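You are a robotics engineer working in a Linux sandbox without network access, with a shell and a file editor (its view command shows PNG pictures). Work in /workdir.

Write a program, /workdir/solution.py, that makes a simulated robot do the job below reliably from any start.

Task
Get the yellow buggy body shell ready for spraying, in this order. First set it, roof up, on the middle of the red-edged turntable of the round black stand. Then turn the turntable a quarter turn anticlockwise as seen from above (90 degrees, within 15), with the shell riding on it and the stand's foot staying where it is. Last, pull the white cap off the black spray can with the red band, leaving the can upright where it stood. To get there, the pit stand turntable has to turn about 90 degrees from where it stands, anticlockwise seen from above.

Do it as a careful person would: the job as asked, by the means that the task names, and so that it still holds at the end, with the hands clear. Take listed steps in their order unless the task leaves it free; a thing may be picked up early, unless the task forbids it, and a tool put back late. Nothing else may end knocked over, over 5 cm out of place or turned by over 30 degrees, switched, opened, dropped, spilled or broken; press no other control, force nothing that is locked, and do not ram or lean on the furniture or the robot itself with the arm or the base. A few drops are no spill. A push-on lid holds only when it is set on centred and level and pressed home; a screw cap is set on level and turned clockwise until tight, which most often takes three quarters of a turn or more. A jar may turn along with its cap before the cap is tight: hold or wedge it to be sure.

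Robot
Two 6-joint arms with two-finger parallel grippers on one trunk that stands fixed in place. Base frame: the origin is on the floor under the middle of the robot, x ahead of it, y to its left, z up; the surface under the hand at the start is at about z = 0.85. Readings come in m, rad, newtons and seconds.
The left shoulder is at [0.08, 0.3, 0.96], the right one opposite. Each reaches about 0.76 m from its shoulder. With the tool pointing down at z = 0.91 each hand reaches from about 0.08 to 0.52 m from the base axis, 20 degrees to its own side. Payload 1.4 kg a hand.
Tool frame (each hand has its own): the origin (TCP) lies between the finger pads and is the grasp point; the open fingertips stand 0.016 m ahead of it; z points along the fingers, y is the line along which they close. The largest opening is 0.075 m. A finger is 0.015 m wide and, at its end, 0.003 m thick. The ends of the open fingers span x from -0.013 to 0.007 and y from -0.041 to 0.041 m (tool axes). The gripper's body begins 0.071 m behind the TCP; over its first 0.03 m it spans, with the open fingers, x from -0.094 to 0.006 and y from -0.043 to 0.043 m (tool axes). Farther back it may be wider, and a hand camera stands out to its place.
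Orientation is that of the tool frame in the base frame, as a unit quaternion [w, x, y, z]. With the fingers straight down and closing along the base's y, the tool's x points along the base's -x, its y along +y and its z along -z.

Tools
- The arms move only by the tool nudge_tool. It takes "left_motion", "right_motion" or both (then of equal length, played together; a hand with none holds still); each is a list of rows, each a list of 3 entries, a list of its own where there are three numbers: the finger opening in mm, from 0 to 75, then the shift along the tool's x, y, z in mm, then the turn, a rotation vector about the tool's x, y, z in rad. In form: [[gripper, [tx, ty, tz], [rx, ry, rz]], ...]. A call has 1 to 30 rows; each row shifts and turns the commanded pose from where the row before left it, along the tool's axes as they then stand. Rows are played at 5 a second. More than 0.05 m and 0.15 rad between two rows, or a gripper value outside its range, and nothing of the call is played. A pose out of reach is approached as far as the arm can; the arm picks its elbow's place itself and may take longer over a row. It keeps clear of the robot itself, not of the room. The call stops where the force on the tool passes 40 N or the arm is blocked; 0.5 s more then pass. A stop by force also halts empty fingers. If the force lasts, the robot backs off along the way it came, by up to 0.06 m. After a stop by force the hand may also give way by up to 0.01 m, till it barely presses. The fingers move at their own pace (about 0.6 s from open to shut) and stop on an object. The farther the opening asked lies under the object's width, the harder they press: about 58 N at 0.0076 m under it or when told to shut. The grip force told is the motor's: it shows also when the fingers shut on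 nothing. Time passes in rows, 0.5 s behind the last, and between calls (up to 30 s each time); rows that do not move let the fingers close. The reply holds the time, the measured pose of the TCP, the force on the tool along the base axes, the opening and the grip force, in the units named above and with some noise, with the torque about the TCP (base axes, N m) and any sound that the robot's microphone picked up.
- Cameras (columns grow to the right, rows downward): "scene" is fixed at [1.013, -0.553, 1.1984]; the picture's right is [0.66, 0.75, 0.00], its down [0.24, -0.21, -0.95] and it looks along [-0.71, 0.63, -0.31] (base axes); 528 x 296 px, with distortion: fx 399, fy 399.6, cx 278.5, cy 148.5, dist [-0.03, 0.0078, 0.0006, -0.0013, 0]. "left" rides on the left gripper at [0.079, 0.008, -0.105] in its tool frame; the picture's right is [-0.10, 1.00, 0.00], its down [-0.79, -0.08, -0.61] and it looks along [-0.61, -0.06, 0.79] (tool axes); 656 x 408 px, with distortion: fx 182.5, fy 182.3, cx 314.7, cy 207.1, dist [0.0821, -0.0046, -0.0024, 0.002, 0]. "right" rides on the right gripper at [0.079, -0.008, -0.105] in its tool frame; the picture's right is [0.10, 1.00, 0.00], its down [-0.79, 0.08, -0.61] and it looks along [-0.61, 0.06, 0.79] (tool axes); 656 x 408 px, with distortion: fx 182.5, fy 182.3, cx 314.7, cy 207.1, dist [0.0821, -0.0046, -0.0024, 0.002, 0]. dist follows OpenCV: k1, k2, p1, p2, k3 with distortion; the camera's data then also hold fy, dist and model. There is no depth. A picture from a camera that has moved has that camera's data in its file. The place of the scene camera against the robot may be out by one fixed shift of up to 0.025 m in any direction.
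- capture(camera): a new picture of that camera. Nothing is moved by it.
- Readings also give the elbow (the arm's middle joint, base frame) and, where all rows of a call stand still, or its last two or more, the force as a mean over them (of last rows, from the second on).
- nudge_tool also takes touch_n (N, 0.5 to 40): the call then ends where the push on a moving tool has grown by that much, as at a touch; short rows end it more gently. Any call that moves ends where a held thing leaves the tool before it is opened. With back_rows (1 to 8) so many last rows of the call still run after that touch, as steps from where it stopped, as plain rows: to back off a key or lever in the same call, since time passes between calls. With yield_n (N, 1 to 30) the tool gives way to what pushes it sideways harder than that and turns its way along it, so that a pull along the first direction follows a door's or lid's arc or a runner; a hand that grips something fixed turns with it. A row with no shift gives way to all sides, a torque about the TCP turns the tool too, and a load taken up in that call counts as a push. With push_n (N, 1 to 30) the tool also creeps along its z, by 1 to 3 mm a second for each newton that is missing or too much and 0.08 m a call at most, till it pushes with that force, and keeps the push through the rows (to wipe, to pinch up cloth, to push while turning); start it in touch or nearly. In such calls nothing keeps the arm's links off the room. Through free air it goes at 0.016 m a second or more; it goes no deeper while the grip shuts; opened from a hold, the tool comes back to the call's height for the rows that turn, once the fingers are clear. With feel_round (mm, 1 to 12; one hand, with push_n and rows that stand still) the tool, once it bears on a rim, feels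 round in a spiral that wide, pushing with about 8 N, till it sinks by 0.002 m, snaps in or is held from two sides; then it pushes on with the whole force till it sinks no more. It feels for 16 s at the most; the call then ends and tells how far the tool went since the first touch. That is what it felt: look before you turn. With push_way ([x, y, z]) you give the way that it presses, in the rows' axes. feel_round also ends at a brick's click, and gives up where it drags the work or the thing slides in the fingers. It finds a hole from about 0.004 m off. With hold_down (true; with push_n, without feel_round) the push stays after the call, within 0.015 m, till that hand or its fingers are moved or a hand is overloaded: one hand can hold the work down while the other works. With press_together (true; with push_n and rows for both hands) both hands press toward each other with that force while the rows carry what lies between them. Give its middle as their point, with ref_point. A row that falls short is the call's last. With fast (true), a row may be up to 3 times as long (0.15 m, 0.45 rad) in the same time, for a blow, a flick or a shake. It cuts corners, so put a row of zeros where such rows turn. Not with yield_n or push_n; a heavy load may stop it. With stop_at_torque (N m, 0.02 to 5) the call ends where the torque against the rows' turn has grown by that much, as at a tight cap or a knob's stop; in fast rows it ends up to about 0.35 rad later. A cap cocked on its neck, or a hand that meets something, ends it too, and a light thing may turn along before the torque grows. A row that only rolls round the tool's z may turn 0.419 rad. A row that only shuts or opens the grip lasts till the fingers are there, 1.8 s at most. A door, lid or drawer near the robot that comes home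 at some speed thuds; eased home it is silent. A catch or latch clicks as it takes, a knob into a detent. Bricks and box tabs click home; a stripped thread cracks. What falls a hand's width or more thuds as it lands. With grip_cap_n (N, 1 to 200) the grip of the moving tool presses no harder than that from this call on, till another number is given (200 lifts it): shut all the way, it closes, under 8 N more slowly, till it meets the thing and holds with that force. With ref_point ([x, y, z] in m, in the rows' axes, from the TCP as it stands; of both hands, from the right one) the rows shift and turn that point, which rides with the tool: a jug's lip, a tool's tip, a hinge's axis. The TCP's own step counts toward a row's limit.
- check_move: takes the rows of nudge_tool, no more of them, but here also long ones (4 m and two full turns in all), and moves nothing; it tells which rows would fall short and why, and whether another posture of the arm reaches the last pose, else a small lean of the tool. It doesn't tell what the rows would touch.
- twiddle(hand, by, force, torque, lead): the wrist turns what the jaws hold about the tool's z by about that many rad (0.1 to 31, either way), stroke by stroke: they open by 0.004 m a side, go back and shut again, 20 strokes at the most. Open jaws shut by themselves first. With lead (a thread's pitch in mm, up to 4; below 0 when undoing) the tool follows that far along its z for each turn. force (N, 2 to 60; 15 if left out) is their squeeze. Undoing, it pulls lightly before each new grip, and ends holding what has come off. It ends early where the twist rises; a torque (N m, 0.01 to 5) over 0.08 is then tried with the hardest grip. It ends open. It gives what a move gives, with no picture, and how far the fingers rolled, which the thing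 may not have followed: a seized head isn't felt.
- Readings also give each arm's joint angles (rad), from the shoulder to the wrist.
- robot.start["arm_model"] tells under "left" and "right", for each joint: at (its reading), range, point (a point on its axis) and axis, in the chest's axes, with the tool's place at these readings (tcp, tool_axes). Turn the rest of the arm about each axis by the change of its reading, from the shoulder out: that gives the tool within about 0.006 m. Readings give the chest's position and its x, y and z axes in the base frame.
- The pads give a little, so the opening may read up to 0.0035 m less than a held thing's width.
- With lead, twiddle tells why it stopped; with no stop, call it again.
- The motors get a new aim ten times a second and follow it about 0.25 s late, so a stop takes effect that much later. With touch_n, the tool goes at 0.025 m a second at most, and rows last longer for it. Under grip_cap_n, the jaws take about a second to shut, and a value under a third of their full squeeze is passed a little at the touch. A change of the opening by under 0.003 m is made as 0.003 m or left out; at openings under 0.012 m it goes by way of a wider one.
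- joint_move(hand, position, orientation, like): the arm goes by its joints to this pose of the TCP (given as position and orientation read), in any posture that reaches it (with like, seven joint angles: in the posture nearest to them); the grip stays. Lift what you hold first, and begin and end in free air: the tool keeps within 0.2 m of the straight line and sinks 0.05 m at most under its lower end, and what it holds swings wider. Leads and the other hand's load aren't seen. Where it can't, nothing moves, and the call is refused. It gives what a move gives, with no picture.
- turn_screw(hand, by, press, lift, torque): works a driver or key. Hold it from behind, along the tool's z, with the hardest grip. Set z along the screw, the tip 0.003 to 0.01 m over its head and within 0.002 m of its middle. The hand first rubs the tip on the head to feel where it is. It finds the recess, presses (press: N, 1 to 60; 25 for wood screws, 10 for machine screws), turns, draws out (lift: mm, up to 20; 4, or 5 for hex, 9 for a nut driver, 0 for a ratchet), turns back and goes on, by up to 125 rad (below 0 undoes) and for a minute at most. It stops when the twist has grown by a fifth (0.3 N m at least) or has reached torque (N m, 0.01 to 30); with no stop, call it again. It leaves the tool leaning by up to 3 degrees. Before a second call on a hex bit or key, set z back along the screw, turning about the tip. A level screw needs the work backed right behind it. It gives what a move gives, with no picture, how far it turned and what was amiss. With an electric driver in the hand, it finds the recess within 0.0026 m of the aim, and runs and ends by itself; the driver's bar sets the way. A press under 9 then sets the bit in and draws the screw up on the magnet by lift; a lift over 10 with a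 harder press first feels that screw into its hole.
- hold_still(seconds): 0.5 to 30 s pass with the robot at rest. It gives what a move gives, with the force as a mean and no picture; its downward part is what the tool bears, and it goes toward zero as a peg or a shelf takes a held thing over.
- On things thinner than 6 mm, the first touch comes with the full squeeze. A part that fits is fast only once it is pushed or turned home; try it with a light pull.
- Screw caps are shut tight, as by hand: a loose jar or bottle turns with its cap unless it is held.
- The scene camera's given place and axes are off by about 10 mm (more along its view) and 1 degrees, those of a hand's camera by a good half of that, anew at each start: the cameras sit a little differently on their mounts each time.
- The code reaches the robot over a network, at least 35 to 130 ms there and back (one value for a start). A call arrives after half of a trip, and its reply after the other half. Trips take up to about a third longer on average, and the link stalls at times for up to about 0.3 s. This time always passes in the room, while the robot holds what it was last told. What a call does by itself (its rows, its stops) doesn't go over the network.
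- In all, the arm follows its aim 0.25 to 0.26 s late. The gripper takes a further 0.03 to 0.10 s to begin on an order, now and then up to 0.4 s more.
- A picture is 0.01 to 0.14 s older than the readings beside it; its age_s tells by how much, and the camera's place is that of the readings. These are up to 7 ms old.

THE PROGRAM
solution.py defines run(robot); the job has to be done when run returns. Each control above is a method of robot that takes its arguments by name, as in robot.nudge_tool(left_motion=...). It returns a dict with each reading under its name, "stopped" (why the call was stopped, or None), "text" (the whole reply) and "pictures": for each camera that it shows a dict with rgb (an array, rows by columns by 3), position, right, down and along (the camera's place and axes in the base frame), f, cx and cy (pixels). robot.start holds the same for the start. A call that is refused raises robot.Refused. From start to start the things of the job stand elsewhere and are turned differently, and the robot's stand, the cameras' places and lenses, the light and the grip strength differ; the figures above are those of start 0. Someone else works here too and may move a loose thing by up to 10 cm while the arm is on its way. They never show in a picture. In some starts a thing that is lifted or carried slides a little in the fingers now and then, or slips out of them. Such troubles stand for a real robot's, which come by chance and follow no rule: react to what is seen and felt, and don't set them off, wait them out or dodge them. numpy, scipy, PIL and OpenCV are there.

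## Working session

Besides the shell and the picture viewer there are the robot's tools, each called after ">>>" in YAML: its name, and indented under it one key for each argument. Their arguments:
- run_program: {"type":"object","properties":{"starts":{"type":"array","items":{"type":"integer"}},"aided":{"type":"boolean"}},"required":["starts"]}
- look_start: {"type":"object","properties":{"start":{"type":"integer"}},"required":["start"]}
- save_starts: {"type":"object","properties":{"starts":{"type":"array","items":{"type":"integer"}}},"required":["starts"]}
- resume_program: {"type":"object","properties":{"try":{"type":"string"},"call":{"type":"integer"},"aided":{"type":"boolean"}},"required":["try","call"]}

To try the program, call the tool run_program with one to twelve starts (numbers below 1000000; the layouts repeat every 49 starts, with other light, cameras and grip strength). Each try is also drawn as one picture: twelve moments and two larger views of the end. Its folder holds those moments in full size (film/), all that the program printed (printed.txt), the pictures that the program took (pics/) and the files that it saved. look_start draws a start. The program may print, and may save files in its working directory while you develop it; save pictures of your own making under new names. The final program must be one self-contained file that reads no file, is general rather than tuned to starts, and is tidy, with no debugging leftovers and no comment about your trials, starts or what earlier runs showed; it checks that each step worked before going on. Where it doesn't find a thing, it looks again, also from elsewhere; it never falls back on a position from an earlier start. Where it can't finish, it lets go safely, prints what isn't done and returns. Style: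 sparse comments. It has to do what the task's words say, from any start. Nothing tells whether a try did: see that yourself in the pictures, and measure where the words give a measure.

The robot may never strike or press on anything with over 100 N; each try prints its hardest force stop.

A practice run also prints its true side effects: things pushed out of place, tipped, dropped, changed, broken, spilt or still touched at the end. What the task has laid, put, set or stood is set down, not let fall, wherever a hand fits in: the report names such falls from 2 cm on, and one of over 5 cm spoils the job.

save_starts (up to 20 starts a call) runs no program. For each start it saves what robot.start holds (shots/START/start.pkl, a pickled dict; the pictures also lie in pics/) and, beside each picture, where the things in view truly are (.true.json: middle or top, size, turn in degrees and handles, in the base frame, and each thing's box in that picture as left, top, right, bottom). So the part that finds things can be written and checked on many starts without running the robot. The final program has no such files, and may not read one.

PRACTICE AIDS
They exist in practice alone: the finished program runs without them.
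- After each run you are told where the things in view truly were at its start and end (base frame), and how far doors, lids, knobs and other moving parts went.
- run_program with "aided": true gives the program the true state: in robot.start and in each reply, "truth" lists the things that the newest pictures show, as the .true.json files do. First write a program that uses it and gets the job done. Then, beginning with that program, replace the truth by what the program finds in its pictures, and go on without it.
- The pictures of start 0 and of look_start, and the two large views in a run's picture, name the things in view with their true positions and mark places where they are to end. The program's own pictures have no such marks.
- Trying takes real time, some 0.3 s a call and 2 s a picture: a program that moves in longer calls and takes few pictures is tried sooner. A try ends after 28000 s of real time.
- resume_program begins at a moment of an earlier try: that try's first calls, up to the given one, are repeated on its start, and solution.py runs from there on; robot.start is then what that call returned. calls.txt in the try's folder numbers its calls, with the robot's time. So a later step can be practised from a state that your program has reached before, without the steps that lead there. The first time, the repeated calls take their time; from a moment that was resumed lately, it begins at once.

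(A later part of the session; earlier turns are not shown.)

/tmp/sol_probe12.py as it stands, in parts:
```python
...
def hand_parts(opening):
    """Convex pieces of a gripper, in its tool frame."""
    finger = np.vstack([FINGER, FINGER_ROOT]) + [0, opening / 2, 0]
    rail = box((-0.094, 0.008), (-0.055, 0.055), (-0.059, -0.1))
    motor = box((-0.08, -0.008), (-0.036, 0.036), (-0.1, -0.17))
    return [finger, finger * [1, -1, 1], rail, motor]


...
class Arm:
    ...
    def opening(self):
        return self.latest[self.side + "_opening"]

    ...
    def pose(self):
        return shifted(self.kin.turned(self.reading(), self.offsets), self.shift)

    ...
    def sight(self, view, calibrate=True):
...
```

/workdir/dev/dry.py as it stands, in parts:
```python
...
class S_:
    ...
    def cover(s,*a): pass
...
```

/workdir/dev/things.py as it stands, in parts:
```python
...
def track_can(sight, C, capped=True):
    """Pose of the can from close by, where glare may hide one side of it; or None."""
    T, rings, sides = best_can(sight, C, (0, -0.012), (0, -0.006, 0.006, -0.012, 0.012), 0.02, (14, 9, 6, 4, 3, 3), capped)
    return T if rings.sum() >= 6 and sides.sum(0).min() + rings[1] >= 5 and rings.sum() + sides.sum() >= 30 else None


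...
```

View /workdir/v/a.png

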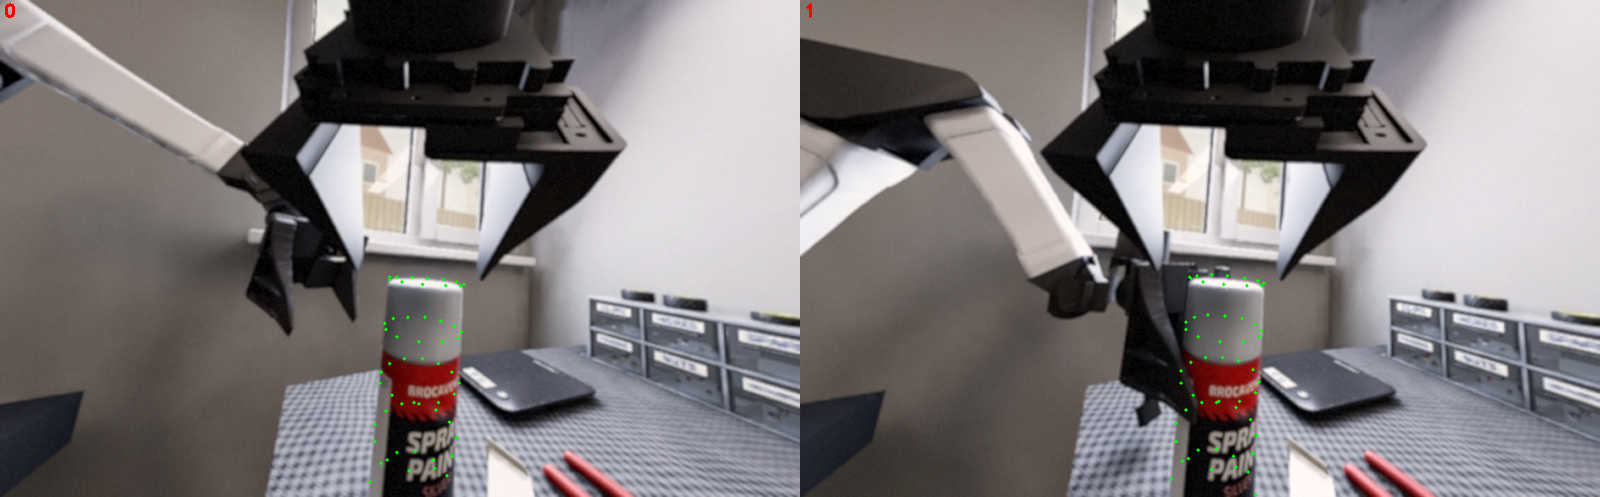

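```bash
cd /workdir && cat mk.sh && cat dev/dbg.py && wc -l dev/*.py | tail -40
```

```text
#!/bin/bash
cd /workdir
{ printf 'import re\nfrom copy import copy\nfrom functools import cached_property, partial\nfrom itertools import product, takewhile\nimport cv2\nfrom scipy.spatial.distance import cdist\nfrom scipy.ndimage import binary_fill_holes, gaussian_filter1d\nfrom scipy.spatial import cKDTree\n'; for f in kin cam weave edges hand body things arm bench plan dbg "$@"; do cat dev/$f.py; printf '\n\n'; done; } > solution.py
python3 -m py_compile solution.py
import pickle, time
np.set_printoptions(precision=4, suppress=True, linewidth=200)
_LOG = open('log.txt', 'w')
_SIGHTS, _TRUTH, PUSHLOG, _LAST = [], {}, False, [None]
def say(*a):
    print(*a, file=_LOG); _LOG.flush()
def st(A, tag=''):
    say(tag, A.side, 't', A.latest['time_s'], 'p', A.pose()[:3, 3], 'lead', ((A.command[:3, 3] - A.reading()[:3, 3]) * 1000).round(1), 'F', A.force(), 'op', A.opening(), A.latest['stopped'] or '')
def _note_truth(r):
    for a in r.get('truth', []): _TRUTH[a['name']] = a
def _look(self, calibrate=False):
    r = self.robot.capture(camera=self.side); _note_truth(r)
    s = self.sight(View(r['pictures'][self.side]), calibrate)
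    import re
    _SIGHTS.append(dict(side=self.side, pose=s.pose, levelled=s.levelled, mount=self.mount, opening=self.opening(), reading=self.reading(), truth=dict(_TRUTH), t=self.latest['time_s']))
    pickle.dump(_SIGHTS, open('sights.pkl', 'wb')); _LOG.write(f'#{len(_SIGHTS) - 1} ')
    _LAST[0] = s
    return s
Arm.look = _look
def _tr(name):
    if name == 'shell' and 'buggy body shell' in _TRUTH:
        t = _TRUTH['buggy body shell']; return np.array(t['centre']), t['yaw'] - 90, t['tilt']
    if name == 'stand' and 'pit stand turntable' in _TRUTH:
        t = _TRUTH['pit stand turntable']; return np.array(t['centre']), t['now'], 0
    if name == 'can' and 'red spray paint can' in _TRUTH:
        t = _TRUTH['red spray paint can']; return np.array(t['centre']), 0, t['tilt']
def dbg_spot(job, name, T):
    t = _tr(name)
    if T is None: say('  spot', name, 'MISS')
    else: say('  spot', name, T[:3, 3].round(4), round(np.degrees(yaw(T)), 1), '' if t is None else f'| err {(1000 * (T[:2, 3] - t[0][:2])).round(1)} {np.degrees(wrap(yaw(T) - np.radians(t[1]))):.1f} tilt {t[2]}')
def _aided(job): return 'truth' in job.robot.start
def dbg_watch(job, S, F, Q, share, counts):
    P = job.things['stand']; D = inv(S) @ shifted(F, (P - Q)[:3, 3] * [1, 1, 0]); t, u = _tr('shell'), _tr('stand')
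    true = '' if t is None else f'| true {(1000 * (apply(inv(S), t[0] + (P[:3, 3] - u[0]) * [1, 1, 0]) - [0, 0, .022])).round(1)} tilt {t[2]} yaw {np.degrees(wrap(np.radians(t[1]) - yaw(S))):.1f}'
    say('  watch op', job.right.opening(), 'share', round(share, 2), counts.tolist(), 'stand', (1000 * (Q - P)[:2, 3]).round(1), 'miss', (1000 * D[:3, 3]).round(1), np.degrees(rotvec(D[:3, :3])).round(1), true)
def dbg_offset(job):
    a, b = _tr('shell'), _tr('stand')
    if a and b: say('TRUE OFFSET', (1000 * rotz(-np.radians(a[1])) @ (b[0] - a[0]))[:2].round(1), 'rel', round((a[1] - b[1]) % 180), 'tilt', a[2])
def dbg_push(job, arm, T):
    say('  push err', (1000 * (arm.pose() - T)[:3, 3]).round(1), 'F', arm.force(), 'finger at', np.degrees(np.arctan2(*(T - job.things['stand'])[1::-1, 3])).round(1))
    if _aided(job) and PUSHLOG: _note_truth(job.robot.capture(camera='scene')); say('      plate', _tr('stand')[:2])
def dbg_can(job):
    if _aided(job):
        _note_truth(job.robot.capture(camera='scene'))
        say('  truth', [(_TRUTH[n]['centre'], _TRUTH[n]['tilt']) for n in ('red spray paint can', 'lid') if n in _TRUTH])
_DUMPS = [0]
def dbg_dump(job):
    _DUMPS[0] += 1; say('DUMP', _DUMPS[0])
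    z = {a.side: {k: a.__dict__[k] for k in ('offsets', 'shift', 'clues', 'spread', 'mount', 'command')} for a in (job.left, job.right)}
    z.update(bench={k: job.bench.__dict__[k] for k in ('things', 'eyes', 'bare', 'left_end')}, latest={k: v for k, v in job.left.latest.items() if k != 'pictures'}, can_home=job.can_home)
    pickle.dump(z, open(f'dump_{_DUMPS[0]}.pkl', 'wb'))
_send = Arm.send
SENDLOG = False
def _logged_send(self, commands, *a, **k):
    r = _send(self, commands, *a, **k)
    notes = [l for l in self.latest['text'].split('\n') if not l.startswith(('time_s', 'left_', 'right_', 'chest', 'left joints', 'right joints', 'stops so far'))]
    lag = apart(self.command, self.reading())
    if notes or SENDLOG or lag[0] > 0.04: say('   SEND', self.side, self.latest['time_s'], 'lead', ((self.command - self.reading())[:3, 3] * 1000).round(1), round(lag[1], 3), '|', ' / '.join(notes)[:300])
    return r
Arm.send = _logged_send
def dbg_drop(job, high, over): pass
def dbg_relook(job, C):
    sight = job.look(job.right)
    sight.cover(hand_parts(job.left.opening()), job.left.pose())
    F = track_can(sight, C)
    axes = rotz(np.arctan2(*(C - sight.pose)[1::-1, 3]))
    say('  relook', None if F is None else ((1000 * (apply(F, UP * CAP_HOLD) - C[:3, 3]) @ axes)[:2].round(1), np.degrees(F[:3, 2] @ axes)[:2].round(1)))
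     8 dev/t69.py
    10 dev/t7.py
    39 dev/t70.py
    13 dev/t71.py
    18 dev/t8.py
    24 dev/t80.py
    31 dev/t81.py
    19 dev/t82.py
    38 dev/t83.py
    36 dev/t84.py
    12 dev/t85.py
    20 dev/t86.py
    12 dev/t87.py
     5 dev/t88.py
    14 dev/t89.py
    18 dev/t9.py
     7 dev/t90.py
    27 dev/t91.py
    26 dev/t92.py
    13 dev/t93.py
     8 dev/t94.py
    10 dev/t95.py
    12 dev/t96.py
     7 dev/t97.py
     9 dev/t98.py
    23 dev/t99.py
    21 dev/t_kin.py
    26 dev/t_reach.py
   478 dev/things.py
   349 dev/things0.py
   353 dev/things1.py
   355 dev/things2.py
   369 dev/things3.py
   432 dev/things_c10.py
   461 dev/things_c13.py
   462 dev/things_c14.py
   388 dev/things_c6.py
    68 dev/weave.py
    28 dev/x1.py
 15540 total
```

```bash
cd /workdir && cat dev/job.py
```

```text
CABIN_WIDTH = 0.044
SHELL_GRIP, DRAG_GRIP, CAN_GRIP, CAP_GRIP, CAN_WEIGHT = 14, 9, 40, 25, 3.0
LOOKOUTS = [(0.3, 0.25), (0.23, -0.1, 0.5), (0.42, 0.0), (0.42, 0.55), (0.3, -0.3), (0.47, 0.85)]


class Job:
    def __init__(self, robot):
        latest = dict(robot.start)
        self.robot, self.bench = robot, Bench()
        self.left, self.right = Arm(robot, "left", latest), Arm(robot, "right", latest)
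        self.left.other, self.right.other = self.right, self.left
        self.things = self.bench.things
        self.agreeing = [self.right]
        self.loads = {}
        self.unturned = self.seat = self.can_home = self.can_spread = None
        self.pushed = self.cap_off = False
        self.ridden_from = np.inf

    # Moving and looking

    def check(self, stopped):
        if stopped:
            raise Failed(f"a move was stopped: {stopped}")

    def travel(self, arm, goal):
        load = self.loads.get(arm.side)
        for _ in range(3):
            self.check(arm.go(*route(self.bench, arm, goal, load and load[:2]), step=0.03, turn=0.12))
            if apart(arm.command, arm.reading())[0] > 0.025:
                arm.command = arm.reading()
            if apart(arm.pose(), goal)[0] < 0.03:
                return
        raise Failed(f"the {arm.side} hand does not get to its place")

    def arrive(self, arm, T, **options):
        if arm.settle(T, **options) > 0.01:
            raise Failed(f"the {arm.side} hand does not get to its place")

    def lookout(self, arm, reach, inward, tilt=0.65):
        """A pose above everything on the bench, from which the hand's camera looks over it."""
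        heading = inward * -np.sign(arm.kin.base[1])
        return aim(arm.kin.base * [1, 1, 0] + reach * rotz(heading)[:, 0] + UP * (TABLE + 0.26), tilt, heading)

    def park(self, arm):
        self.travel(arm, self.lookout(arm, 0.27, -0.2))

    def look(self, arm, calibrate=False):
        sight = arm.look(calibrate)
        self.bench.note(sight, keep=arm in self.agreeing)
        say('look', arm.side, 'lev', sight.levelled, f'area {arm.dbg[0]:.3f}', arm.dbg[1], 'miss', (arm.dbg_miss * [1000, 57.3, 57.3, 57.3]).round(1), 'dq', np.degrees(np.delete(arm.offsets, 2)).round(1), (arm.shift * 1000).round(1))
        return sight

    def on_stand(self):
        return "shell" in self.things and self.things["shell"][2, 3] > TABLE + PAD_Z - 0.005 and not self.leans()

    def leans(self):
        return self.things["shell"][2, 2] < 0.999

    def spot(self, sight, name):
        """Finds a thing in a picture and notes its pose."""
        T = {"shell": self.spot_shell, "stand": self.spot_stand, "can": partial(find_can, capped=not self.cap_off)}[name](sight)
        dbg_spot(self, name, T)
        if T is not None:
            self.things[name] = T if name == "shell" else lying([*T[:2, 3], yaw(T)], TABLE)
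            self.bench.eyes[name] = sight.pose[:3, 3]
            if name == "can":
                to = (T - sight.pose)[:2, 3]
                self.can_spread = 0.004 ** 2 * np.eye(2) + 0.01 * (to @ to) * np.outer(to, to)
        return T is not None

    def glimpse_can(self, sight):
        """Weighs a chance view of the can against earlier ones: from afar, its bearing is much surer than its distance."""
        known, spread = self.things.get("can"), self.can_spread
        seen = self.spot(sight, "can")
        if seen and known is not None:
            miss, weight = (known - self.things["can"])[:2, 3], np.linalg.inv(spread + self.can_spread)
            if miss @ weight @ miss < 25:
                self.things["can"] = shifted(self.things["can"], [*self.can_spread @ weight @ miss, 0])
                self.can_spread = self.can_spread @ weight @ spread + 0.003 ** 2 * np.eye(2)
            say('  fused', self.things["can"][:2, 3].round(4))
        return seen

    def spot_shell(self, sight):
        """The shell on the mat, on the turntable or leaning on it, whichever fits the picture best."""
        best, known, P = (0, None), self.things.get("shell"), self.things.get("stand")
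        for z, likely in zip([TABLE + PAD_Z, TABLE][::1 if self.on_stand() else -1], (0.1, 0)):
            if best[0] < 1.55 and (z == TABLE or P is not None):
                score, S = find_shell(sight, z)
                borne = S is not None and (z == TABLE or from_plate(apply(inv(P) @ S, [-BALANCE, 0, -0.005])) < 0.005)
                if borne and score + likely > best[0]:
                    best = (score + likely, lying([*S[:2, 3], yaw(S)], z))
        if best[0] < 1.55 and P is not None:
            score, S = find_leaning_shell(sight, P)
            say('  leaning', round(score, 2), round(best[0], 2))
            if S is not None and score > best[0] + 0.05:
                best = (score, S if score > 1.55 else None)
        if best[1] is None and known is not None:
            return self.follow_shell(sight, 0.45)
        return best[1]

    def follow_shell(self, sight, least):
        """The shell's pose if the picture shows it about where it is thought to be, or else None."""
        S = self.things["shell"]
        F, share = track_shell(sight, S, sigma=LOOSE_FIT) if self.leans() else track_shell(sight, S)
        say('follow share', round(share, 2), 'shift', (1000 * (inv(S) @ F)[:3, 3]).round(1), np.degrees(yaw(inv(S) @ F)).round(1))
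        if share < least or across(F, S) > 0.015 or abs(yaw(inv(S) @ F)) > 0.15:
            return None
        return F if self.leans() else lying([*F[:2, 3], yaw(F)], S[2, 3])

    def spot_stand(self, sight):
        P, S = self.things.get("stand"), self.things.get("shell")
        F = self.follow_stand(sight) if P is not None and S is not None and across(S, P) < 0.13 else None
        if F is None:
            F = find_stand(sight)
        # The turntable looks the same after half a turn.
        return F if F is None or P is None or np.cos(yaw(F) - yaw(P)) > 0 else F @ frame(rotz(np.pi))

    def follow_stand(self, sight):
        """The stand's pose from what the shell leaves bare of it."""
        S, P, riding = self.things["shell"], self.things["stand"], self.on_stand()
        turn = yaw(S) - self.seat if riding and self.seat is not None else yaw(P)
        sight = copy(sight)
        sight.cover(HULL + WING, S)
        guesses = [lying([*T[:2, 3], turn], TABLE) for T in [P] + [S @ frame(p=[-BALANCE, 0, 0])] * int(riding)]
        F, counts = max((fit_stand(sight, T, (8, 6, 4, 3)) for T in guesses), key=lambda fit: fit[1][:, 0].sum())
        if counts[1, 0] < 6 and not riding:
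            return None
        P = lying([*F[:2, 3], turn], TABLE) if counts[1, 0] >= 6 else guesses[0]
        F, match, area = fit_plate(sight, P)
        more = yaw(inv(P) @ F)
        say('counts', counts.tolist(), 'dyaw', np.degrees(more).round(1), 'match', round(match, 2), round(area))
        if match > 0.75 and area > 40:
            P = P @ frame(rotz(more if abs(more) > 0.1 else more / 2))
        self.seat = yaw(S) - yaw(P) if riding else None
        return P

    def search(self, name):
        """Looks over the bench from one high place after another until the thing is seen."""
        for place, arm in product(LOOKOUTS, [self.right, self.left][::-1 if name == "can" else 1]):
            self.travel(arm, self.lookout(arm, *place))
            found = self.spot(self.look(arm, calibrate=True), name)
            if place != LOOKOUTS[0]:
                self.park(arm)
            if found:
                return
        raise Failed(f"the {name} was not found")

    def locate(self, arm, name, heading=None, tilt=0.7, beside=(), busy=(), **coming):
        """Measures a thing from near by, with those beside it in view; gives the picture that did it."""
        tried = []
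        for _ in range(8):
            if name not in self.things or len(tried) == 3:
                self.search(name)
                tried = []
            before = self.things[name]
            views = vantages(self.bench.changed(**coming), arm, (name, *beside), heading, tilt, busy)
            views = views or vantages(self.bench, arm, [name], heading, tilt, busy)
            views = [V for V in views if all(apart(V, U)[0] > 0.07 for U in tried)]
            if not views:
                self.search(name)
                tried = []
                continue
            self.travel(arm, views[0])
            sight = self.look(arm, calibrate=True)
            if not self.spot(sight, name) or not sight.levelled:
                tried.append(views[0])
            elif across(before, self.things[name]) < 0.04 and sight.shows(sight.project(outline(name, self.things[name])[:, :3])).mean() > 0.9:
                return sight
        raise Failed(f"the {name} could not be measured")

    def align_left(self, name, *args, **options):
        """Measures a thing with the left hand, and makes that hand's places agree with the right one's there."""
        arm, T = self.left, self.things[name]
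        sight = self.locate(arm, name, *args, **options)
        shift = (T - self.things[name])[:3, 3]
        if np.linalg.norm(shift) > 0.04:
            raise Failed(f"the {name} is no longer where it was seen")
        arm.shift += shift
        sight.pose, self.things[name], self.agreeing = shifted(sight.pose, shift), T, [self.right, arm]
        self.bench.note(sight)

    def look_round(self, arm, name, plan):
        """Gives the first plan that comes up while the hand looks at the mat round a thing from one side after another."""
        found, outward = plan(), arm.outward(self.things[name][:3, 3])
        for side in (0, -0.7, 0.7):
            if found is None:
                for V in vantages(self.bench, arm, [name], outward + side, 0.3)[:1]:
                    self.travel(arm, raised(V, 0.04) if arm.room(raised(V, 0.04)) > 0.05 else V)
                    self.look(arm)
                    found = plan()
        return found

    def rise(self, arm):
        """Lifts the hand from its start. Where the bench reaches behind it, the can may stand there, so it swings outward first."""
        side, shoulder, T = np.sign(arm.kin.base[1]), frame(p=arm.kin.base), raised(arm.pose(), 0.03)
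        self.bench.note(arm.first_sight, keep=False)
        path = [T]
        if T[0, 3] - MAT_X[arm.first_sight.bare.any(1)].min(initial=1) > 0.08 and not self.bench.doubt:
            swung = [shoulder @ frame(rotz(side * a)) @ inv(shoulder) @ T for a in np.arange(0.05, 0.21 - side * arm.outward(T[:3, 3]), 0.025)]
            path = [U for U in swung if self.bench.gap(arm.balls(U, OPEN)) > 0.02] or path
        self.check(arm.go(*path, step=0.015))
        self.check(arm.go(*leg(arm, path[-1], self.lookout(arm, 0.25, -side * arm.outward(path[-1][:3, 3]))), step=0.03, turn=0.12))

    def survey(self):
        for arm in (self.left, self.right):
            if arm.pose()[2, 3] < TABLE + 0.2:
                self.rise(arm)
        for arm in (self.left, self.right):
            self.travel(arm, self.lookout(arm, *LOOKOUTS[0]))
            sight = self.look(arm, calibrate=True)
            self.glimpse_can(sight)
        self.spot(sight, "stand")
        self.spot(sight, "shell")
        self.park(self.left)
        for name in ("can", "stand", "shell"):
            if name not in self.things:
                self.search(name)

    # The shell

    def can_is_near(self):
        return across(self.things["can"], self.things["stand"]) < 0.21

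    def measure_stand(self):
        near = self.can_is_near()
        sight = self.locate(self.right, "stand", beside=["can"] * int(near))
        if not self.glimpse_can(sight) and near:
            self.locate(self.right, "can", tilt=0.9)
        if self.unturned is None or not self.pushed and across(self.unturned, self.things["stand"]) > 0.02:
            self.unturned = self.things["stand"]

    def measure_load(self):
        """Measures the shell and, if it lies on the turntable, the stand in what the shell leaves bare of it."""
        sight = self.locate(self.right, "shell", beside=["stand"] * int(self.on_stand()))
        if not self.on_stand():
            self.ridden_from = np.inf
            return
        self.spot(sight, "stand")
        self.glimpse_can(sight)
        self.ridden_from = min(self.ridden_from, self.turned())
        say('OFFSET', (1000 * (inv(self.things["shell"]) @ self.things["stand"])[:2, 3]).round(1))
        dbg_offset(self)

    def is_set(self, within):
        """Whether the shell lies on the middle of the turntable, and so that a finger gets at the turntable's edge."""
        S, P = self.things["shell"], self.things["stand"]
        centred = self.on_stand() and across(S @ frame(p=[-0.007, 0, 0]), P) < within
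        return centred and turning_room(self.bench.changed(can=None), self.right, self.left, S, self.next_turn()) is not None

    def set_shell(self):
        bench, right, left = self.bench, self.right, self.left
        for k in range(7):
            expected = self.on_stand()
            if not expected:
                self.measure_stand()
            self.measure_load()
            if self.is_set(0.0085 + 0.0005 * k + 0.002 * bench.doubt):
                return
            if expected and not self.on_stand():
                continue
            angle = self.next_turn()
            plan = plan_shell(bench, right, left, angle)
            if plan is None:
                dbg_dump(self)
                free = self.look_round(right, "shell", lambda: plan_shell(bench.changed(can=None), right, left, angle))
                if free is None:
                    break
                plan = free if free[1] else plan_shell(bench, right, left, angle)
                if plan is None:
                    H, D = free[0]
                    self.clear_can(D, angle, right.balls(D @ H, OPEN))
                    continue
            carry, drag = plan
            say('plan', carry and (np.degrees([tilt_of(carry[0]), yaw(carry[1])]).round()), drag and 'drag')
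            if carry:
                self.carry_shell(*carry)
            else:
                self.drag_shell(drag)
        raise Failed("the shell could not be set on the middle of the turntable")

    def pinch_shell(self, G, force, deeper):
        """Comes down on the cabin and shuts the hand."""
        arm, S = self.right, self.things["shell"]
        over = lambda G, height: shifted(G, height * S[:3, 2])
        self.travel(arm, over(G, HOVER))
        F = self.follow_shell(self.look(arm), 0.4)
        dbg_spot(self, 'shell', F)
        if F is None:
            raise Failed("the shell is no longer where it was seen")
        self.things["shell"], self.seat, G = F, None, F @ inv(S) @ G
        arm.settle(over(G, HOVER * 0.8), within=0.002, tries=2)
        self.check(arm.push_on(over(G, 0.006), step=0.008))
        self.arrive(arm, G)
        # The cabin narrows toward its roof, where the fingers slide off.
        for depth in (deeper, deeper + 0.005):
            if depth > deeper:
                arm.fingers(70)
            arm.settle(over(G, -depth), within=0.001, tries=2)
< truncated lines 299-432 >
...              self.push_plate(left, plan(left)[1])
                self.park(left)
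            self.measure_load()
        if not self.on_stand() or abs(self.turned() - QUARTER) > np.radians(12):
            raise Failed(f"the turntable stands at {np.degrees(self.turned()):.0f} degrees")

    def push_plate(self, arm, path):
        if path is None:
            raise Failed(f"the {arm.side} hand finds no way to turn the turntable")
        say('push', arm.side, np.degrees([tilt_of(path[0])] + [heading_of(T) for T in path]).round())
        arm.fingers(0, grip_cap_n=200)
        self.travel(arm, raised(path[0], HOVER + 0.01) if arm.room(raised(path[0], HOVER + 0.01)) > 0 else raised(path[0], HOVER))
        S, P, sight = self.things["shell"], self.things["stand"], self.look(arm)
        turn = frame(rotz(wrap(np.arctan2(*(path[-2] - P)[1::-1, 3]) - np.arctan2(*(path[1] - P)[1::-1, 3]))))
        shown = track_shell(sight, S)[1] > 0.3
        sight.cover(HULL + WING, S)
        Q, counts = fit_stand(sight, P, (10, 7, 5, 3, 3))
        say('  hover', shown, counts.tolist(), (1000 * (Q - P)[:2, 3]).round(1))
        if counts[1, 0] >= 8 and across(Q, P) < 0.01:
            path = [shifted(T, (Q - P)[:3, 3] * [1, 1, 0]) for T in path]
        elif not shown:
            raise Failed("the stand is no longer where it was seen")
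        self.pushed = True
        arm.settle(raised(path[0], 0.03), within=0.002, tries=2)
        self.check(arm.push_on(raised(path[0], 0.004), step=0.008))
        arm.settle(path[0], tries=2)
        for T in path[1:-1]:
            self.check(arm.push_on(T, step=0.004, turn=0.06))
            arm.settle(T, tries=1)
            dbg_push(self, arm, T)
        self.things["shell"], self.things["stand"] = P @ turn @ inv(P) @ S, P @ turn
        self.check(arm.push_on(path[-1], step=0.005))
        arm.settle(path[-1], within=0.003, tries=1)
        self.check(arm.push_on(raised(path[-1], HOVER), step=0.01))
        self.travel(arm, raised(backed(path[-1], 0.07), 0.05))
        arm.fingers(75)

    # The can

    def face_can(self, arm, H):
        """Brings the open hand before the can, to where it sees it between its fingers; gives the hold's pose."""
        C = self.things["can"]
        self.travel(arm, backed(C @ H, STANDOFF))
        for _ in range(3):
            arm.settle(backed(C @ H, STANDOFF), within=0.002, tries=2)
            F = track_can(self.look(arm), C, not self.cap_off)
            if F is None or across(F, self.things["can"]) > 0.025:
                raise Failed("the can is no longer where it was seen")
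            before, C = C, frame(p=apply(F, UP * H[2, 3]) * [1, 1, 0] + UP * TABLE)
            dbg_spot(self, 'can', C)
            say('track', (1000 * (C - before)[:2, 3]).round(1), 'lean', np.degrees(F[:2, 2]).round(1))
            if across(C, before) < 0.004:
                break
        return C @ H

    def take(self, arm, G, force):
        arm.settle(backed(G, 0.05), within=0.002, tries=2)
        for distance in (0.03, 0.012, 0):
            self.check(arm.push_on(backed(G, distance), step=0.006))
        self.arrive(arm, G, tries=2)
        width = arm.fingers(0, rest=4, grip_cap_n=force)
        st(arm, 'took')
        if not 0.058 < width < 0.071:
            raise Failed("the fingers missed the can")

    def take_can(self, H):
        arm = self.left
        G = self.face_can(arm, H)
        self.take(arm, G, CAN_GRIP)
        arm.shift[:2] += (self.things["can"] @ H - G)[:2, 3]
        self.loads["left"] = ("can", inv(arm.pose()) @ self.things["can"], None)
        if self.can_home is None:
            self.can_home = self.things["can"]

    def feel_can(self):
        """Notes where the left hand holds the can; gives how high above the mat that is."""
        x, y, z = (self.left.pose() @ self.loads["left"][1])[:3, 3]
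        self.things["can"] = frame(p=[x, y, TABLE])
        return z - TABLE

    def move_can(self, M):
        """Lifts the held can a little and stands it at M."""
        arm, G = self.left, self.left.pose()
        goal = shifted(G, (M - self.things["can"])[:3, 3])
        self.check(arm.send([arm.kin.bearing(arm.as_read(raised(G, 0.012)), UP * CAN_WEIGHT)], step=0.006))
        arm.settle(raised(G, 0.012), within=0.003, tries=3)
        st(arm, 'can up')
        dbg_can(self)
        self.check(arm.push_on(raised(goal, 0.012), step=0.006))
        arm.settle(raised(goal, 0.008), within=0.002, tries=2)
        st(arm, 'can over')
        dbg_can(self)
        self.things["can"] = M
        self.check(arm.go(goal, step=0.004))
        arm.settle(raised(goal, -0.001), tries=2)
        st(arm, 'can down')
        dbg_can(self)

    def withdraw(self, arm):
        """Opens the hand and draws it straight back from the can."""
        self.loads.pop(arm.side, None)
        G = arm.pose()
        arm.fingers(75)
        # The fingers are only a little wider than the can, and the soft joints stray as they change their way.
        for distance in (0.003, 0.007, 0.012, 0.018, 0.025, 0.035, 0.05, STANDOFF):
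            self.check(arm.push_on(backed(G, distance), step=0.008))
            say('  back', distance, (1000 * (inv(G) @ arm.pose())[:3, 3]).round(1))
        dbg_can(self)

    def locate_can_left(self):
        self.align_left("can", self.left.outward(self.things["can"][:3, 3]) - 0.9, 0.9)

    def shift_can(self, *wishes):
        """Stands the can at the nearest free place that meets a wish, the first one if it can be met."""
        bench, arm, C = self.bench, self.left, self.things["can"]
        self.park(self.right)
        self.locate_can_left()
        places = lambda: (M for meets in wishes for M in can_shifts(bench, C) if meets(M) and can_holds(bench, arm, C, M))
        M = self.look_round(arm, "can", lambda: next(places(), None))
        if M is None:
            dbg_dump(self)
            raise Failed("the can is in the way or out of reach, and there is no other place for it")
        say('SHIFT', (M - C)[:2, 3])
        self.carry_can(M)
        self.park(arm)
        self.locate(self.right, "can", tilt=0.9)

    def carry_can(self, M):
        arm, C = self.left, self.things["can"]
        holds = can_holds(self.bench, arm, C, M)
        if not holds:
            raise Failed("the left hand cannot take the can")
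        self.take_can(min(holds, key=lambda t: abs(wrap(heading_of(t[1]) - arm.outward(C[:3, 3]) + 0.6)) - 20 * t[0] + 0.5 * self.bench.whim())[1])
        self.move_can(M)
        self.withdraw(arm)

    def clear_can(self, D, angle, *more):
        """Stands the can out of the way of the shell at D, as it turns by this angle, and of the hand that turns it."""
        bench = self.bench
        needed = turning_room(bench.changed(can=None), self.right, self.left, D, angle)
        gap = lambda M: bench.things_gap(np.vstack([needed, *more]), can=M, shell=None, stand=None)
        if needed is None:
            raise Failed("the hands find no way to turn the turntable")
        self.locate(self.right, "can", tilt=0.9)
        if gap(self.things["can"]) < 0.015:
            self.shift_can(lambda M: gap(M) > 0.025, lambda M: gap(M) > 0.016)

    def pull_cap(self):
        bench, left, right = self.bench, self.left, self.right
        if self.cap_off:
            return
        self.locate(right, "can", right.outward(self.things["can"][:3, 3]) + 0.3, 0.9)
        plan = lambda C, *steepest: plan_uncap(bench, left, right, C, self.things["can"] if self.can_home is None else self.can_home, *steepest)
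        if plan(self.things["can"]) is None:
            self.shift_can(lambda M: plan(M, 1.3), lambda M: plan(M, 1.4), plan)
        holds = plan(self.things["can"])
        if holds is None:
            dbg_dump(self)
            raise Failed("the hands cannot both reach the can")
        self.locate_can_left()
        say('holds', np.degrees([heading_of(holds[0]), heading_of(holds[1]), tilt_of(holds[1])]).round())
        H = self.face_can(right, holds[1])
        self.take_can(holds[0])
        dbg_relook(self, H @ inv(holds[1]))
        self.take(right, H, CAP_GRIP)
        H = right.pose()
        self.pop_cap()
        self.loads["right"] = ("cap", inv(H) @ frame(p=[*H[:2, 3], TABLE + CAP_Z[0]]), None)
        # The cap's rim has to stay clear of the nozzle, and the soft joints sag as the hand begins to draw back.
        for back, up in ((0, 0.05), (0.015, 0.065), (0.035, 0.075), (STANDOFF, 0.075)):
            right.settle(right.reaching(raised(backed(H, back), up)), within=0.007, tries=3)
            st(right, f'cap up {back} {1000 * (right.pose() - H)[2, 3]:.0f}')
        if right.opening() < 0.05:
            self.cap_off = False
            raise Failed("the cap slipped out of the fingers")
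        self.feel_can()
        self.put_cap()
        self.park(right)
        if across(self.things["can"], self.can_home) > 0.012:
            self.move_can(self.can_home)
        self.withdraw(left)

    def pop_cap(self):
        """The left hand bears the can down while the right one pulls the cap and rocks it."""
        left, right = self.left, self.right
        L, R, rest = left.reading(), right.reading(), left.command
        axis = rotz(heading_of(R))[:, 0]
        stopped = None
        for rock in (0, 0.08, -0.08, 0.14, -0.14, 0.2, -0.2, 0.27, -0.27):
            # A command that leads the hand by much more than 0.05 m at a light load counts as a blocked arm.
            if stopped or not rock:
                press = left.bearing(L, -13 * UP, 0.05 if stopped else 0.085)
                stopped = left.send([press], step=0.01, turn=0.04, rest=2)
                st(left, 'press')
            B = right.bearing(R, 5 * UP, 0.048)
            stopped = stopped or right.send([frame(rot(axis * rock) @ B[:3, :3], B[:3, 3])], step=0.01, turn=0.04, rest=2)
            st(right, f'pull {rock} {"pop" in right.latest["text"]}')
            self.cap_off = bool(right.reading()[2, 3] - R[2, 3] > 0.015 + left.reading()[2, 3] - L[2, 3] and right.opening() > 0.05)
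            if self.cap_off or right.opening() < 0.05:
                break
        if not self.cap_off:
            right.send([R], step=0.01)
        left.send([rest], step=0.01)
        dbg_can(self)
        if not self.cap_off:
            raise Failed("the cap did not come off")

    def put_cap(self):
        """Sets the cap down rim first; where the hand has to lean less than it did, the cap swings level in a light grip."""
        arm = self.right
        H = inv(self.loads["right"][1])
        C, G = self.things["can"], self.left.pose()
        places = spaced(C, self.can_home, 0.03, 1) + [C]
        busy = [self.left.balls(backed(shifted(G, (M - C)[:3, 3]), d), OPEN) for M in places for d in (0, STANDOFF)]
        T = plan_cap_place(self.bench, arm, H[2, 3], np.vstack(busy + [outline("can", M) for M in places]))
        ahead = rotz(heading_of(T))[:, 0]
        rim = T[:3, 3] + CAN_RADIUS * ahead - UP * H[2, 3]
        arc = [frame(T[:3, :3], rim + rot(a * np.cross(UP, ahead)) @ (T[:3, 3] - rim)) for a in np.linspace(tilt_of(H) - tilt_of(T), 0, 4)]
        self.travel(arm, raised(arc[0], 0.035))
        self.look(arm)
        dbg_can(self)
        arm.settle(raised(arc[0], 0.015), within=0.003, tries=2)
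        self.check(arm.push_on(raised(arc[0], 0.002), step=0.005))
        arm.fingers(0, grip_cap_n=4)
        arm.push_on(*arc[1:], step=0.003)
        arm.settle(raised(T, -0.002), tries=2)
        st(arm, 'cap down')
        dbg_can(self)
        self.loads.pop("right")
        self.things["cap"] = raised(frame(p=T[:3, 3]), -H[2, 3])
        arm.fingers(75)
        self.check(arm.push_on(raised(arm.pose(), 0.06), step=0.01))
        dbg_can(self)

    def restore_can(self):
        """Sees that the can stands upright where it stood, and stands it there if it does not."""
        for _ in range(3):
            self.park(self.left)
            self.locate(self.right, "can", tilt=0.9)
            if across(self.things["can"], self.can_home) < 0.02:
                return
            self.park(self.right)
            self.locate_can_left()
            self.carry_can(self.can_home)
        raise Failed("the can is not back at its place")

    # The whole

    def review(self):
        self.measure_load()
        if not self.is_set(0.016) or abs(self.turned() - QUARTER) > np.radians(13):
            self.turn_plate()

    def let_go(self):
        """Sets down what the hands hold and draws them back."""
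        for arm in (self.right, self.left):
            name, _, home = self.loads.get(arm.side, (None,) * 3)
            holding = name is not None and arm.fingers(0, rest=4) > 0.025
            if name == "cap" and holding:
                self.put_cap()
            elif name == "shell":
                if holding:
                    self.travel(arm, raised(home, 0.025))
                    arm.settle(raised(home, 0.007), tries=3)
                    arm.settle(home, tries=2)
                self.release_shell()
            elif name == "can":
                height = self.feel_can()
                if holding:
                    arm.go(raised(arm.pose(), -height), step=0.004)
                self.withdraw(arm)
            elif "can" in self.things and across(arm.pose(), self.things["can"]) < 0.05:
                self.withdraw(arm)
            else:
                self.loads.pop(arm.side, None)
                arm.fingers(75)

    def leave(self):
        self.let_go()
        if self.things:
            for arm in sorted((self.left, self.right), key=lambda arm: self.bench.whim()):
                self.park(arm)

    def attempt(self, step, tries=10):
        for failures in range(tries):
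            self.bench.doubt = min(failures, 1)
            try:
                if failures:
                    self.leave()
                return step()
            except (Failed, self.robot.Refused) as trouble:
                say('TROUBLE', trouble)
                print('TROUBLE', trouble)
                dbg_dump(self)
                if failures == tries - 1:
                    raise


def run(robot):
    job = Job(robot)
    steps = [("the bench is not surveyed", job.survey), ("the shell is not set on the turntable", job.set_shell),
             ("the turntable is not turned", job.turn_plate), ("the cap is not off the can", job.pull_cap),
             ("the can is not seen upright at its place", job.restore_can), ("the shell is not seen in place at the end", job.review)]
    try:
        while steps:
            say('=====', steps[0][0], job.right.latest['time_s'])
            job.attempt(steps[0][1])
            steps.pop(0)
    except (Failed, robot.Refused) as trouble:
        print(f"Not finished ({trouble}): " + "; ".join(text for text, _ in steps))
    try:
        job.attempt(job.leave, 3)
    except (Failed, robot.Refused) as trouble:
        print(f"The hands are not drawn back ({trouble})")
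```

```bash
cd /workdir && python3 - <<'E'
s=open('dev/dbg.py').read()
s=s.replace("    sight.cover(hand_parts(job.left.opening()), job.left.pose())\n    F = track_can(sight, C)","    F = track_can(sight, C)")
open('dev/dbg.py','w').write(s)
E
./mk.sh job && sed -n 295,436p dev/job.py; cat dev/lg.sh
```

```text
        for depth in (deeper, deeper + 0.005):
            if depth > deeper:
                arm.fingers(70)
            arm.settle(over(G, -depth), within=0.001, tries=2)
            width = arm.fingers(0, rest=6, grip_cap_n=force)
            st(arm, f'pinched dz {1000 * (arm.pose() - G)[2, 3]:.1f}')
            if width > CABIN_WIDTH - 0.003:
                break
        if not 0.03 < width < 0.06:
            raise Failed("the fingers missed the cabin")
        H = inv(self.things["shell"]) @ arm.pose()
        askew = np.clip(wrap(2 * heading_of(H)) / 2, -ALIGNING, ALIGNING)
        self.things["shell"] = self.things["shell"] @ lying([*H[:2, 3], askew], 0) @ frame(p=[-H[0, 3], 0, 0])
        self.loads["right"] = ("shell", inv(arm.pose()) @ self.things["shell"], arm.pose())

    def release_shell(self):
        arm = self.right
        S = arm.pose() @ self.loads.pop("right")[1]
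        self.things["shell"] = lying([*S[:2, 3], yaw(S)], TABLE + PAD_Z * (S[2, 3] > TABLE + PAD_Z / 2))
        arm.fingers(75)
        self.check(arm.push_on(arm.reaching(raised(arm.pose(), HOVER)), step=0.01))

    def drag_shell(self, path):
        arm = self.right
        self.pinch_shell(path[0], DRAG_GRIP, 0.008)
        rise = min(arm.pose()[2, 3] - path[0][2, 3], 0)
        stopped = arm.push_on(*(raised(T, rise - 0.002) for T in path), step=0.008, turn=0.05)
        if not stopped:
            arm.settle(raised(path[-1], rise), within=0.003, tries=2)
        st(arm, 'dragged')
        self.release_shell()

    def skim_shell(self, path):
        """Carries the held shell through these poses just over the mat."""
        arm, width = self.right, self.right.opening()
        held = self.loads["right"][1]
        self.check(arm.push_on(raised(arm.pose(), SKIM_HEIGHT), *(T @ inv(held) for T in path), turn=0.12))
        self.loads["right"] = ("shell", held, raised(path[-1], -SKIM_HEIGHT) @ inv(held))
        st(arm, f'skimmed {1000 * (arm.pose() @ held)[2, 3] - 850:.1f}')
        if arm.opening() < width - 0.002:
            raise Failed("the shell slides in the fingers")

    def carry_shell(self, H, D):
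        arm, G = self.right, self.things["shell"] @ H
        name, other = ("shell", "stand") if self.on_stand() else ("stand", "shell")
        # A shell that slips from high up, or while half over the turntable, may fall on its roof: it stays low and then comes lengthwise.
        over = raised(D, CARRY_HEIGHT)
        beside = run_up(self.bench, arm, H, over) if self.things["shell"][2, 3] == TABLE else None
        low = [] if beside is None else low_way(self.bench, arm, H, beside)
        passes = [G, raised(G, 0.07), D @ H, raised(D @ H, 0.07), (over if beside is None else beside) @ H] + [T @ H for T in low[::5]]
        busy = [arm.balls(T, OPEN) for T in passes]
        self.align_left(name, heading_of(D @ H) - QUARTER, beside=[other], busy=busy, shell=raised(D, 0.015))
        self.pinch_shell(G, SHELL_GRIP, 0.002)
        if low:
            self.skim_shell(low)
        G, held = arm.pose(), self.loads["right"][1]
        top = raised(G, TABLE + PAD_Z + CARRY_HEIGHT - apply(G @ held, SHELL_RIM)[:, 2].min())
        inward = -rotz(arm.outward(G[:3, 3]))[:, 0]
        top = next((T for T in (shifted(top, d * inward) for d in (0, 0.015, 0.03, 0.05)) if arm.room(T) > 0.02), raised(G, HOVER))
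        self.check(arm.push_on(raised(G, 0.02), top, step=0.012))
        self.travel(arm, arm.reaching((over if beside is None else beside) @ inv(held)))
        dbg_drop(self, arm.pose(), arm.reaching(over @ inv(held)))
        self.check(arm.push_on(arm.reaching(over @ inv(held))))
        self.look(arm)
        G = self.line_up(D)
        if arm.settle(arm.reaching(raised(G, 0.007)), within=0.001) > 0.005:
            self.park(self.left)
            self.arrive(arm, arm.reaching(raised(G, 0.007)))
        say('above', (1000 * (arm.pose() - G)[:3, 3]).round(1))
        G = arm.reaching(raised(G, -0.002))
        self.check(arm.push_on(G, step=0.003))
        self.arrive(arm, G, within=0.002, tries=1)
        say('down2', (1000 * (arm.pose() - G)[:3, 3]).round(1))
        self.release_shell()
        self.park(self.left)

    def line_up(self, D):
        """Brings the held shell over its place D while the left hand watches from the side; gives the pose that sets it down."""
        arm, P = self.right, self.things["stand"]
        _, held, home = self.loads["right"]
        for _ in range(3):
            arm.settle(arm.reaching(raised(D @ inv(held), 0.015)), tries=2)
            sight, S = self.look(self.left), arm.pose() @ held
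            sight.cover(hand_parts(arm.opening()), arm.pose())
            F, share = track_shell(sight, S, sigma=(0.01, 0.01, 0.003, 0.05, 0.05, 0.05))
            sight.cover(HULL + WING, F)
            Q, counts = fit_stand(sight, P)
            dbg_watch(self, S, F, Q, share, counts)
            if arm.opening() < 0.025 or share < 0.35:
                raise Failed("the shell is not seen in the hand")
            if counts[:, 0].sum() < max(10, 0.4 * counts[:, 1].sum()):
                raise Failed("the stand is no longer where it was seen")
            # A place across the line of sight is surer than one along it. Glare can mislead the fit, so the shell's ends have a vote.
            axes = rotz(np.arctan2(*(S - sight.pose)[1::-1, 3]))
            miss = (F - S - Q + P)[:3, 3] @ axes
            miss[1] += np.median([0, end_offset(sight, F, axes[:, 1]), -end_offset(sight, F, -axes[:, 1])])
            say('  miss', (miss * 1000).round(1))
            miss *= abs(miss) > [0.016, 0.004, np.inf]
            if not miss.any():
                break
            held = held @ frame(p=axes @ miss @ D[:3, :3])
            self.loads["right"] = ("shell", held, home)
        return D @ inv(held)

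    # The turntable

    def turned(self):
        return wrap(yaw(self.things["stand"]) - yaw(self.unturned))

    def next_turn(self):
        """How far to push the turntable now. If it has turned without the shell on it, it first goes back."""
        rest = (QUARTER if min(self.ridden_from, self.turned()) < np.radians(12) else 0) - self.turned()
        return 0 if np.radians(-11) < rest < np.radians(6.5) else rest - np.sign(rest) * COAST

    def turn_plate(self):
        bench, right, left = self.bench, self.right, self.left
        if bench.doubt:
            self.measure_load()
        for _ in range(6):
            if not self.is_set(0.014):
                self.set_shell()
            angle = self.next_turn()
            say('TURNED', np.degrees(self.turned()).round(1), 'next', np.degrees(angle).round(1))
            if not angle:
                return
            plan = lambda arm: plan_push(bench, arm, self.things["stand"], self.things["shell"], angle)
            free = bench.things_gap(sweep(self.things["shell"], self.things["stand"], angle), shell=None, stand=None) > 0.001
            (cost, path), (other_cost, _) = plan(right), plan(left)
            say('costs', cost, other_cost, free)
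            if not free or min(cost, other_cost) > POOR_PUSH:
                dbg_dump(self)
                self.clear_can(self.things["shell"], angle)
            elif cost < min(other_cost + 12, POOR_PUSH):
                self.push_plate(right, path)
            else:
                self.park(right)
                self.align_left("shell", beside=["stand"])
                self.push_plate(left, plan(left)[1])
                self.park(left)
            self.measure_load()
        if not self.on_stand() or abs(self.turned() - QUARTER) > np.radians(12):
            raise Failed(f"the turntable stands at {np.degrees(self.turned()):.0f} degrees")
#!/bin/bash
# short view of logs
for d in /workdir/runs/$1*; do echo "== $(basename $d)"; grep -E "${2:-TROUBLE|watch|^plan|OFFSET|REST|SHIFT|dragged|^pull|Trace|Error}" $d/log.txt | cut -c1-${3:-170}; done
```

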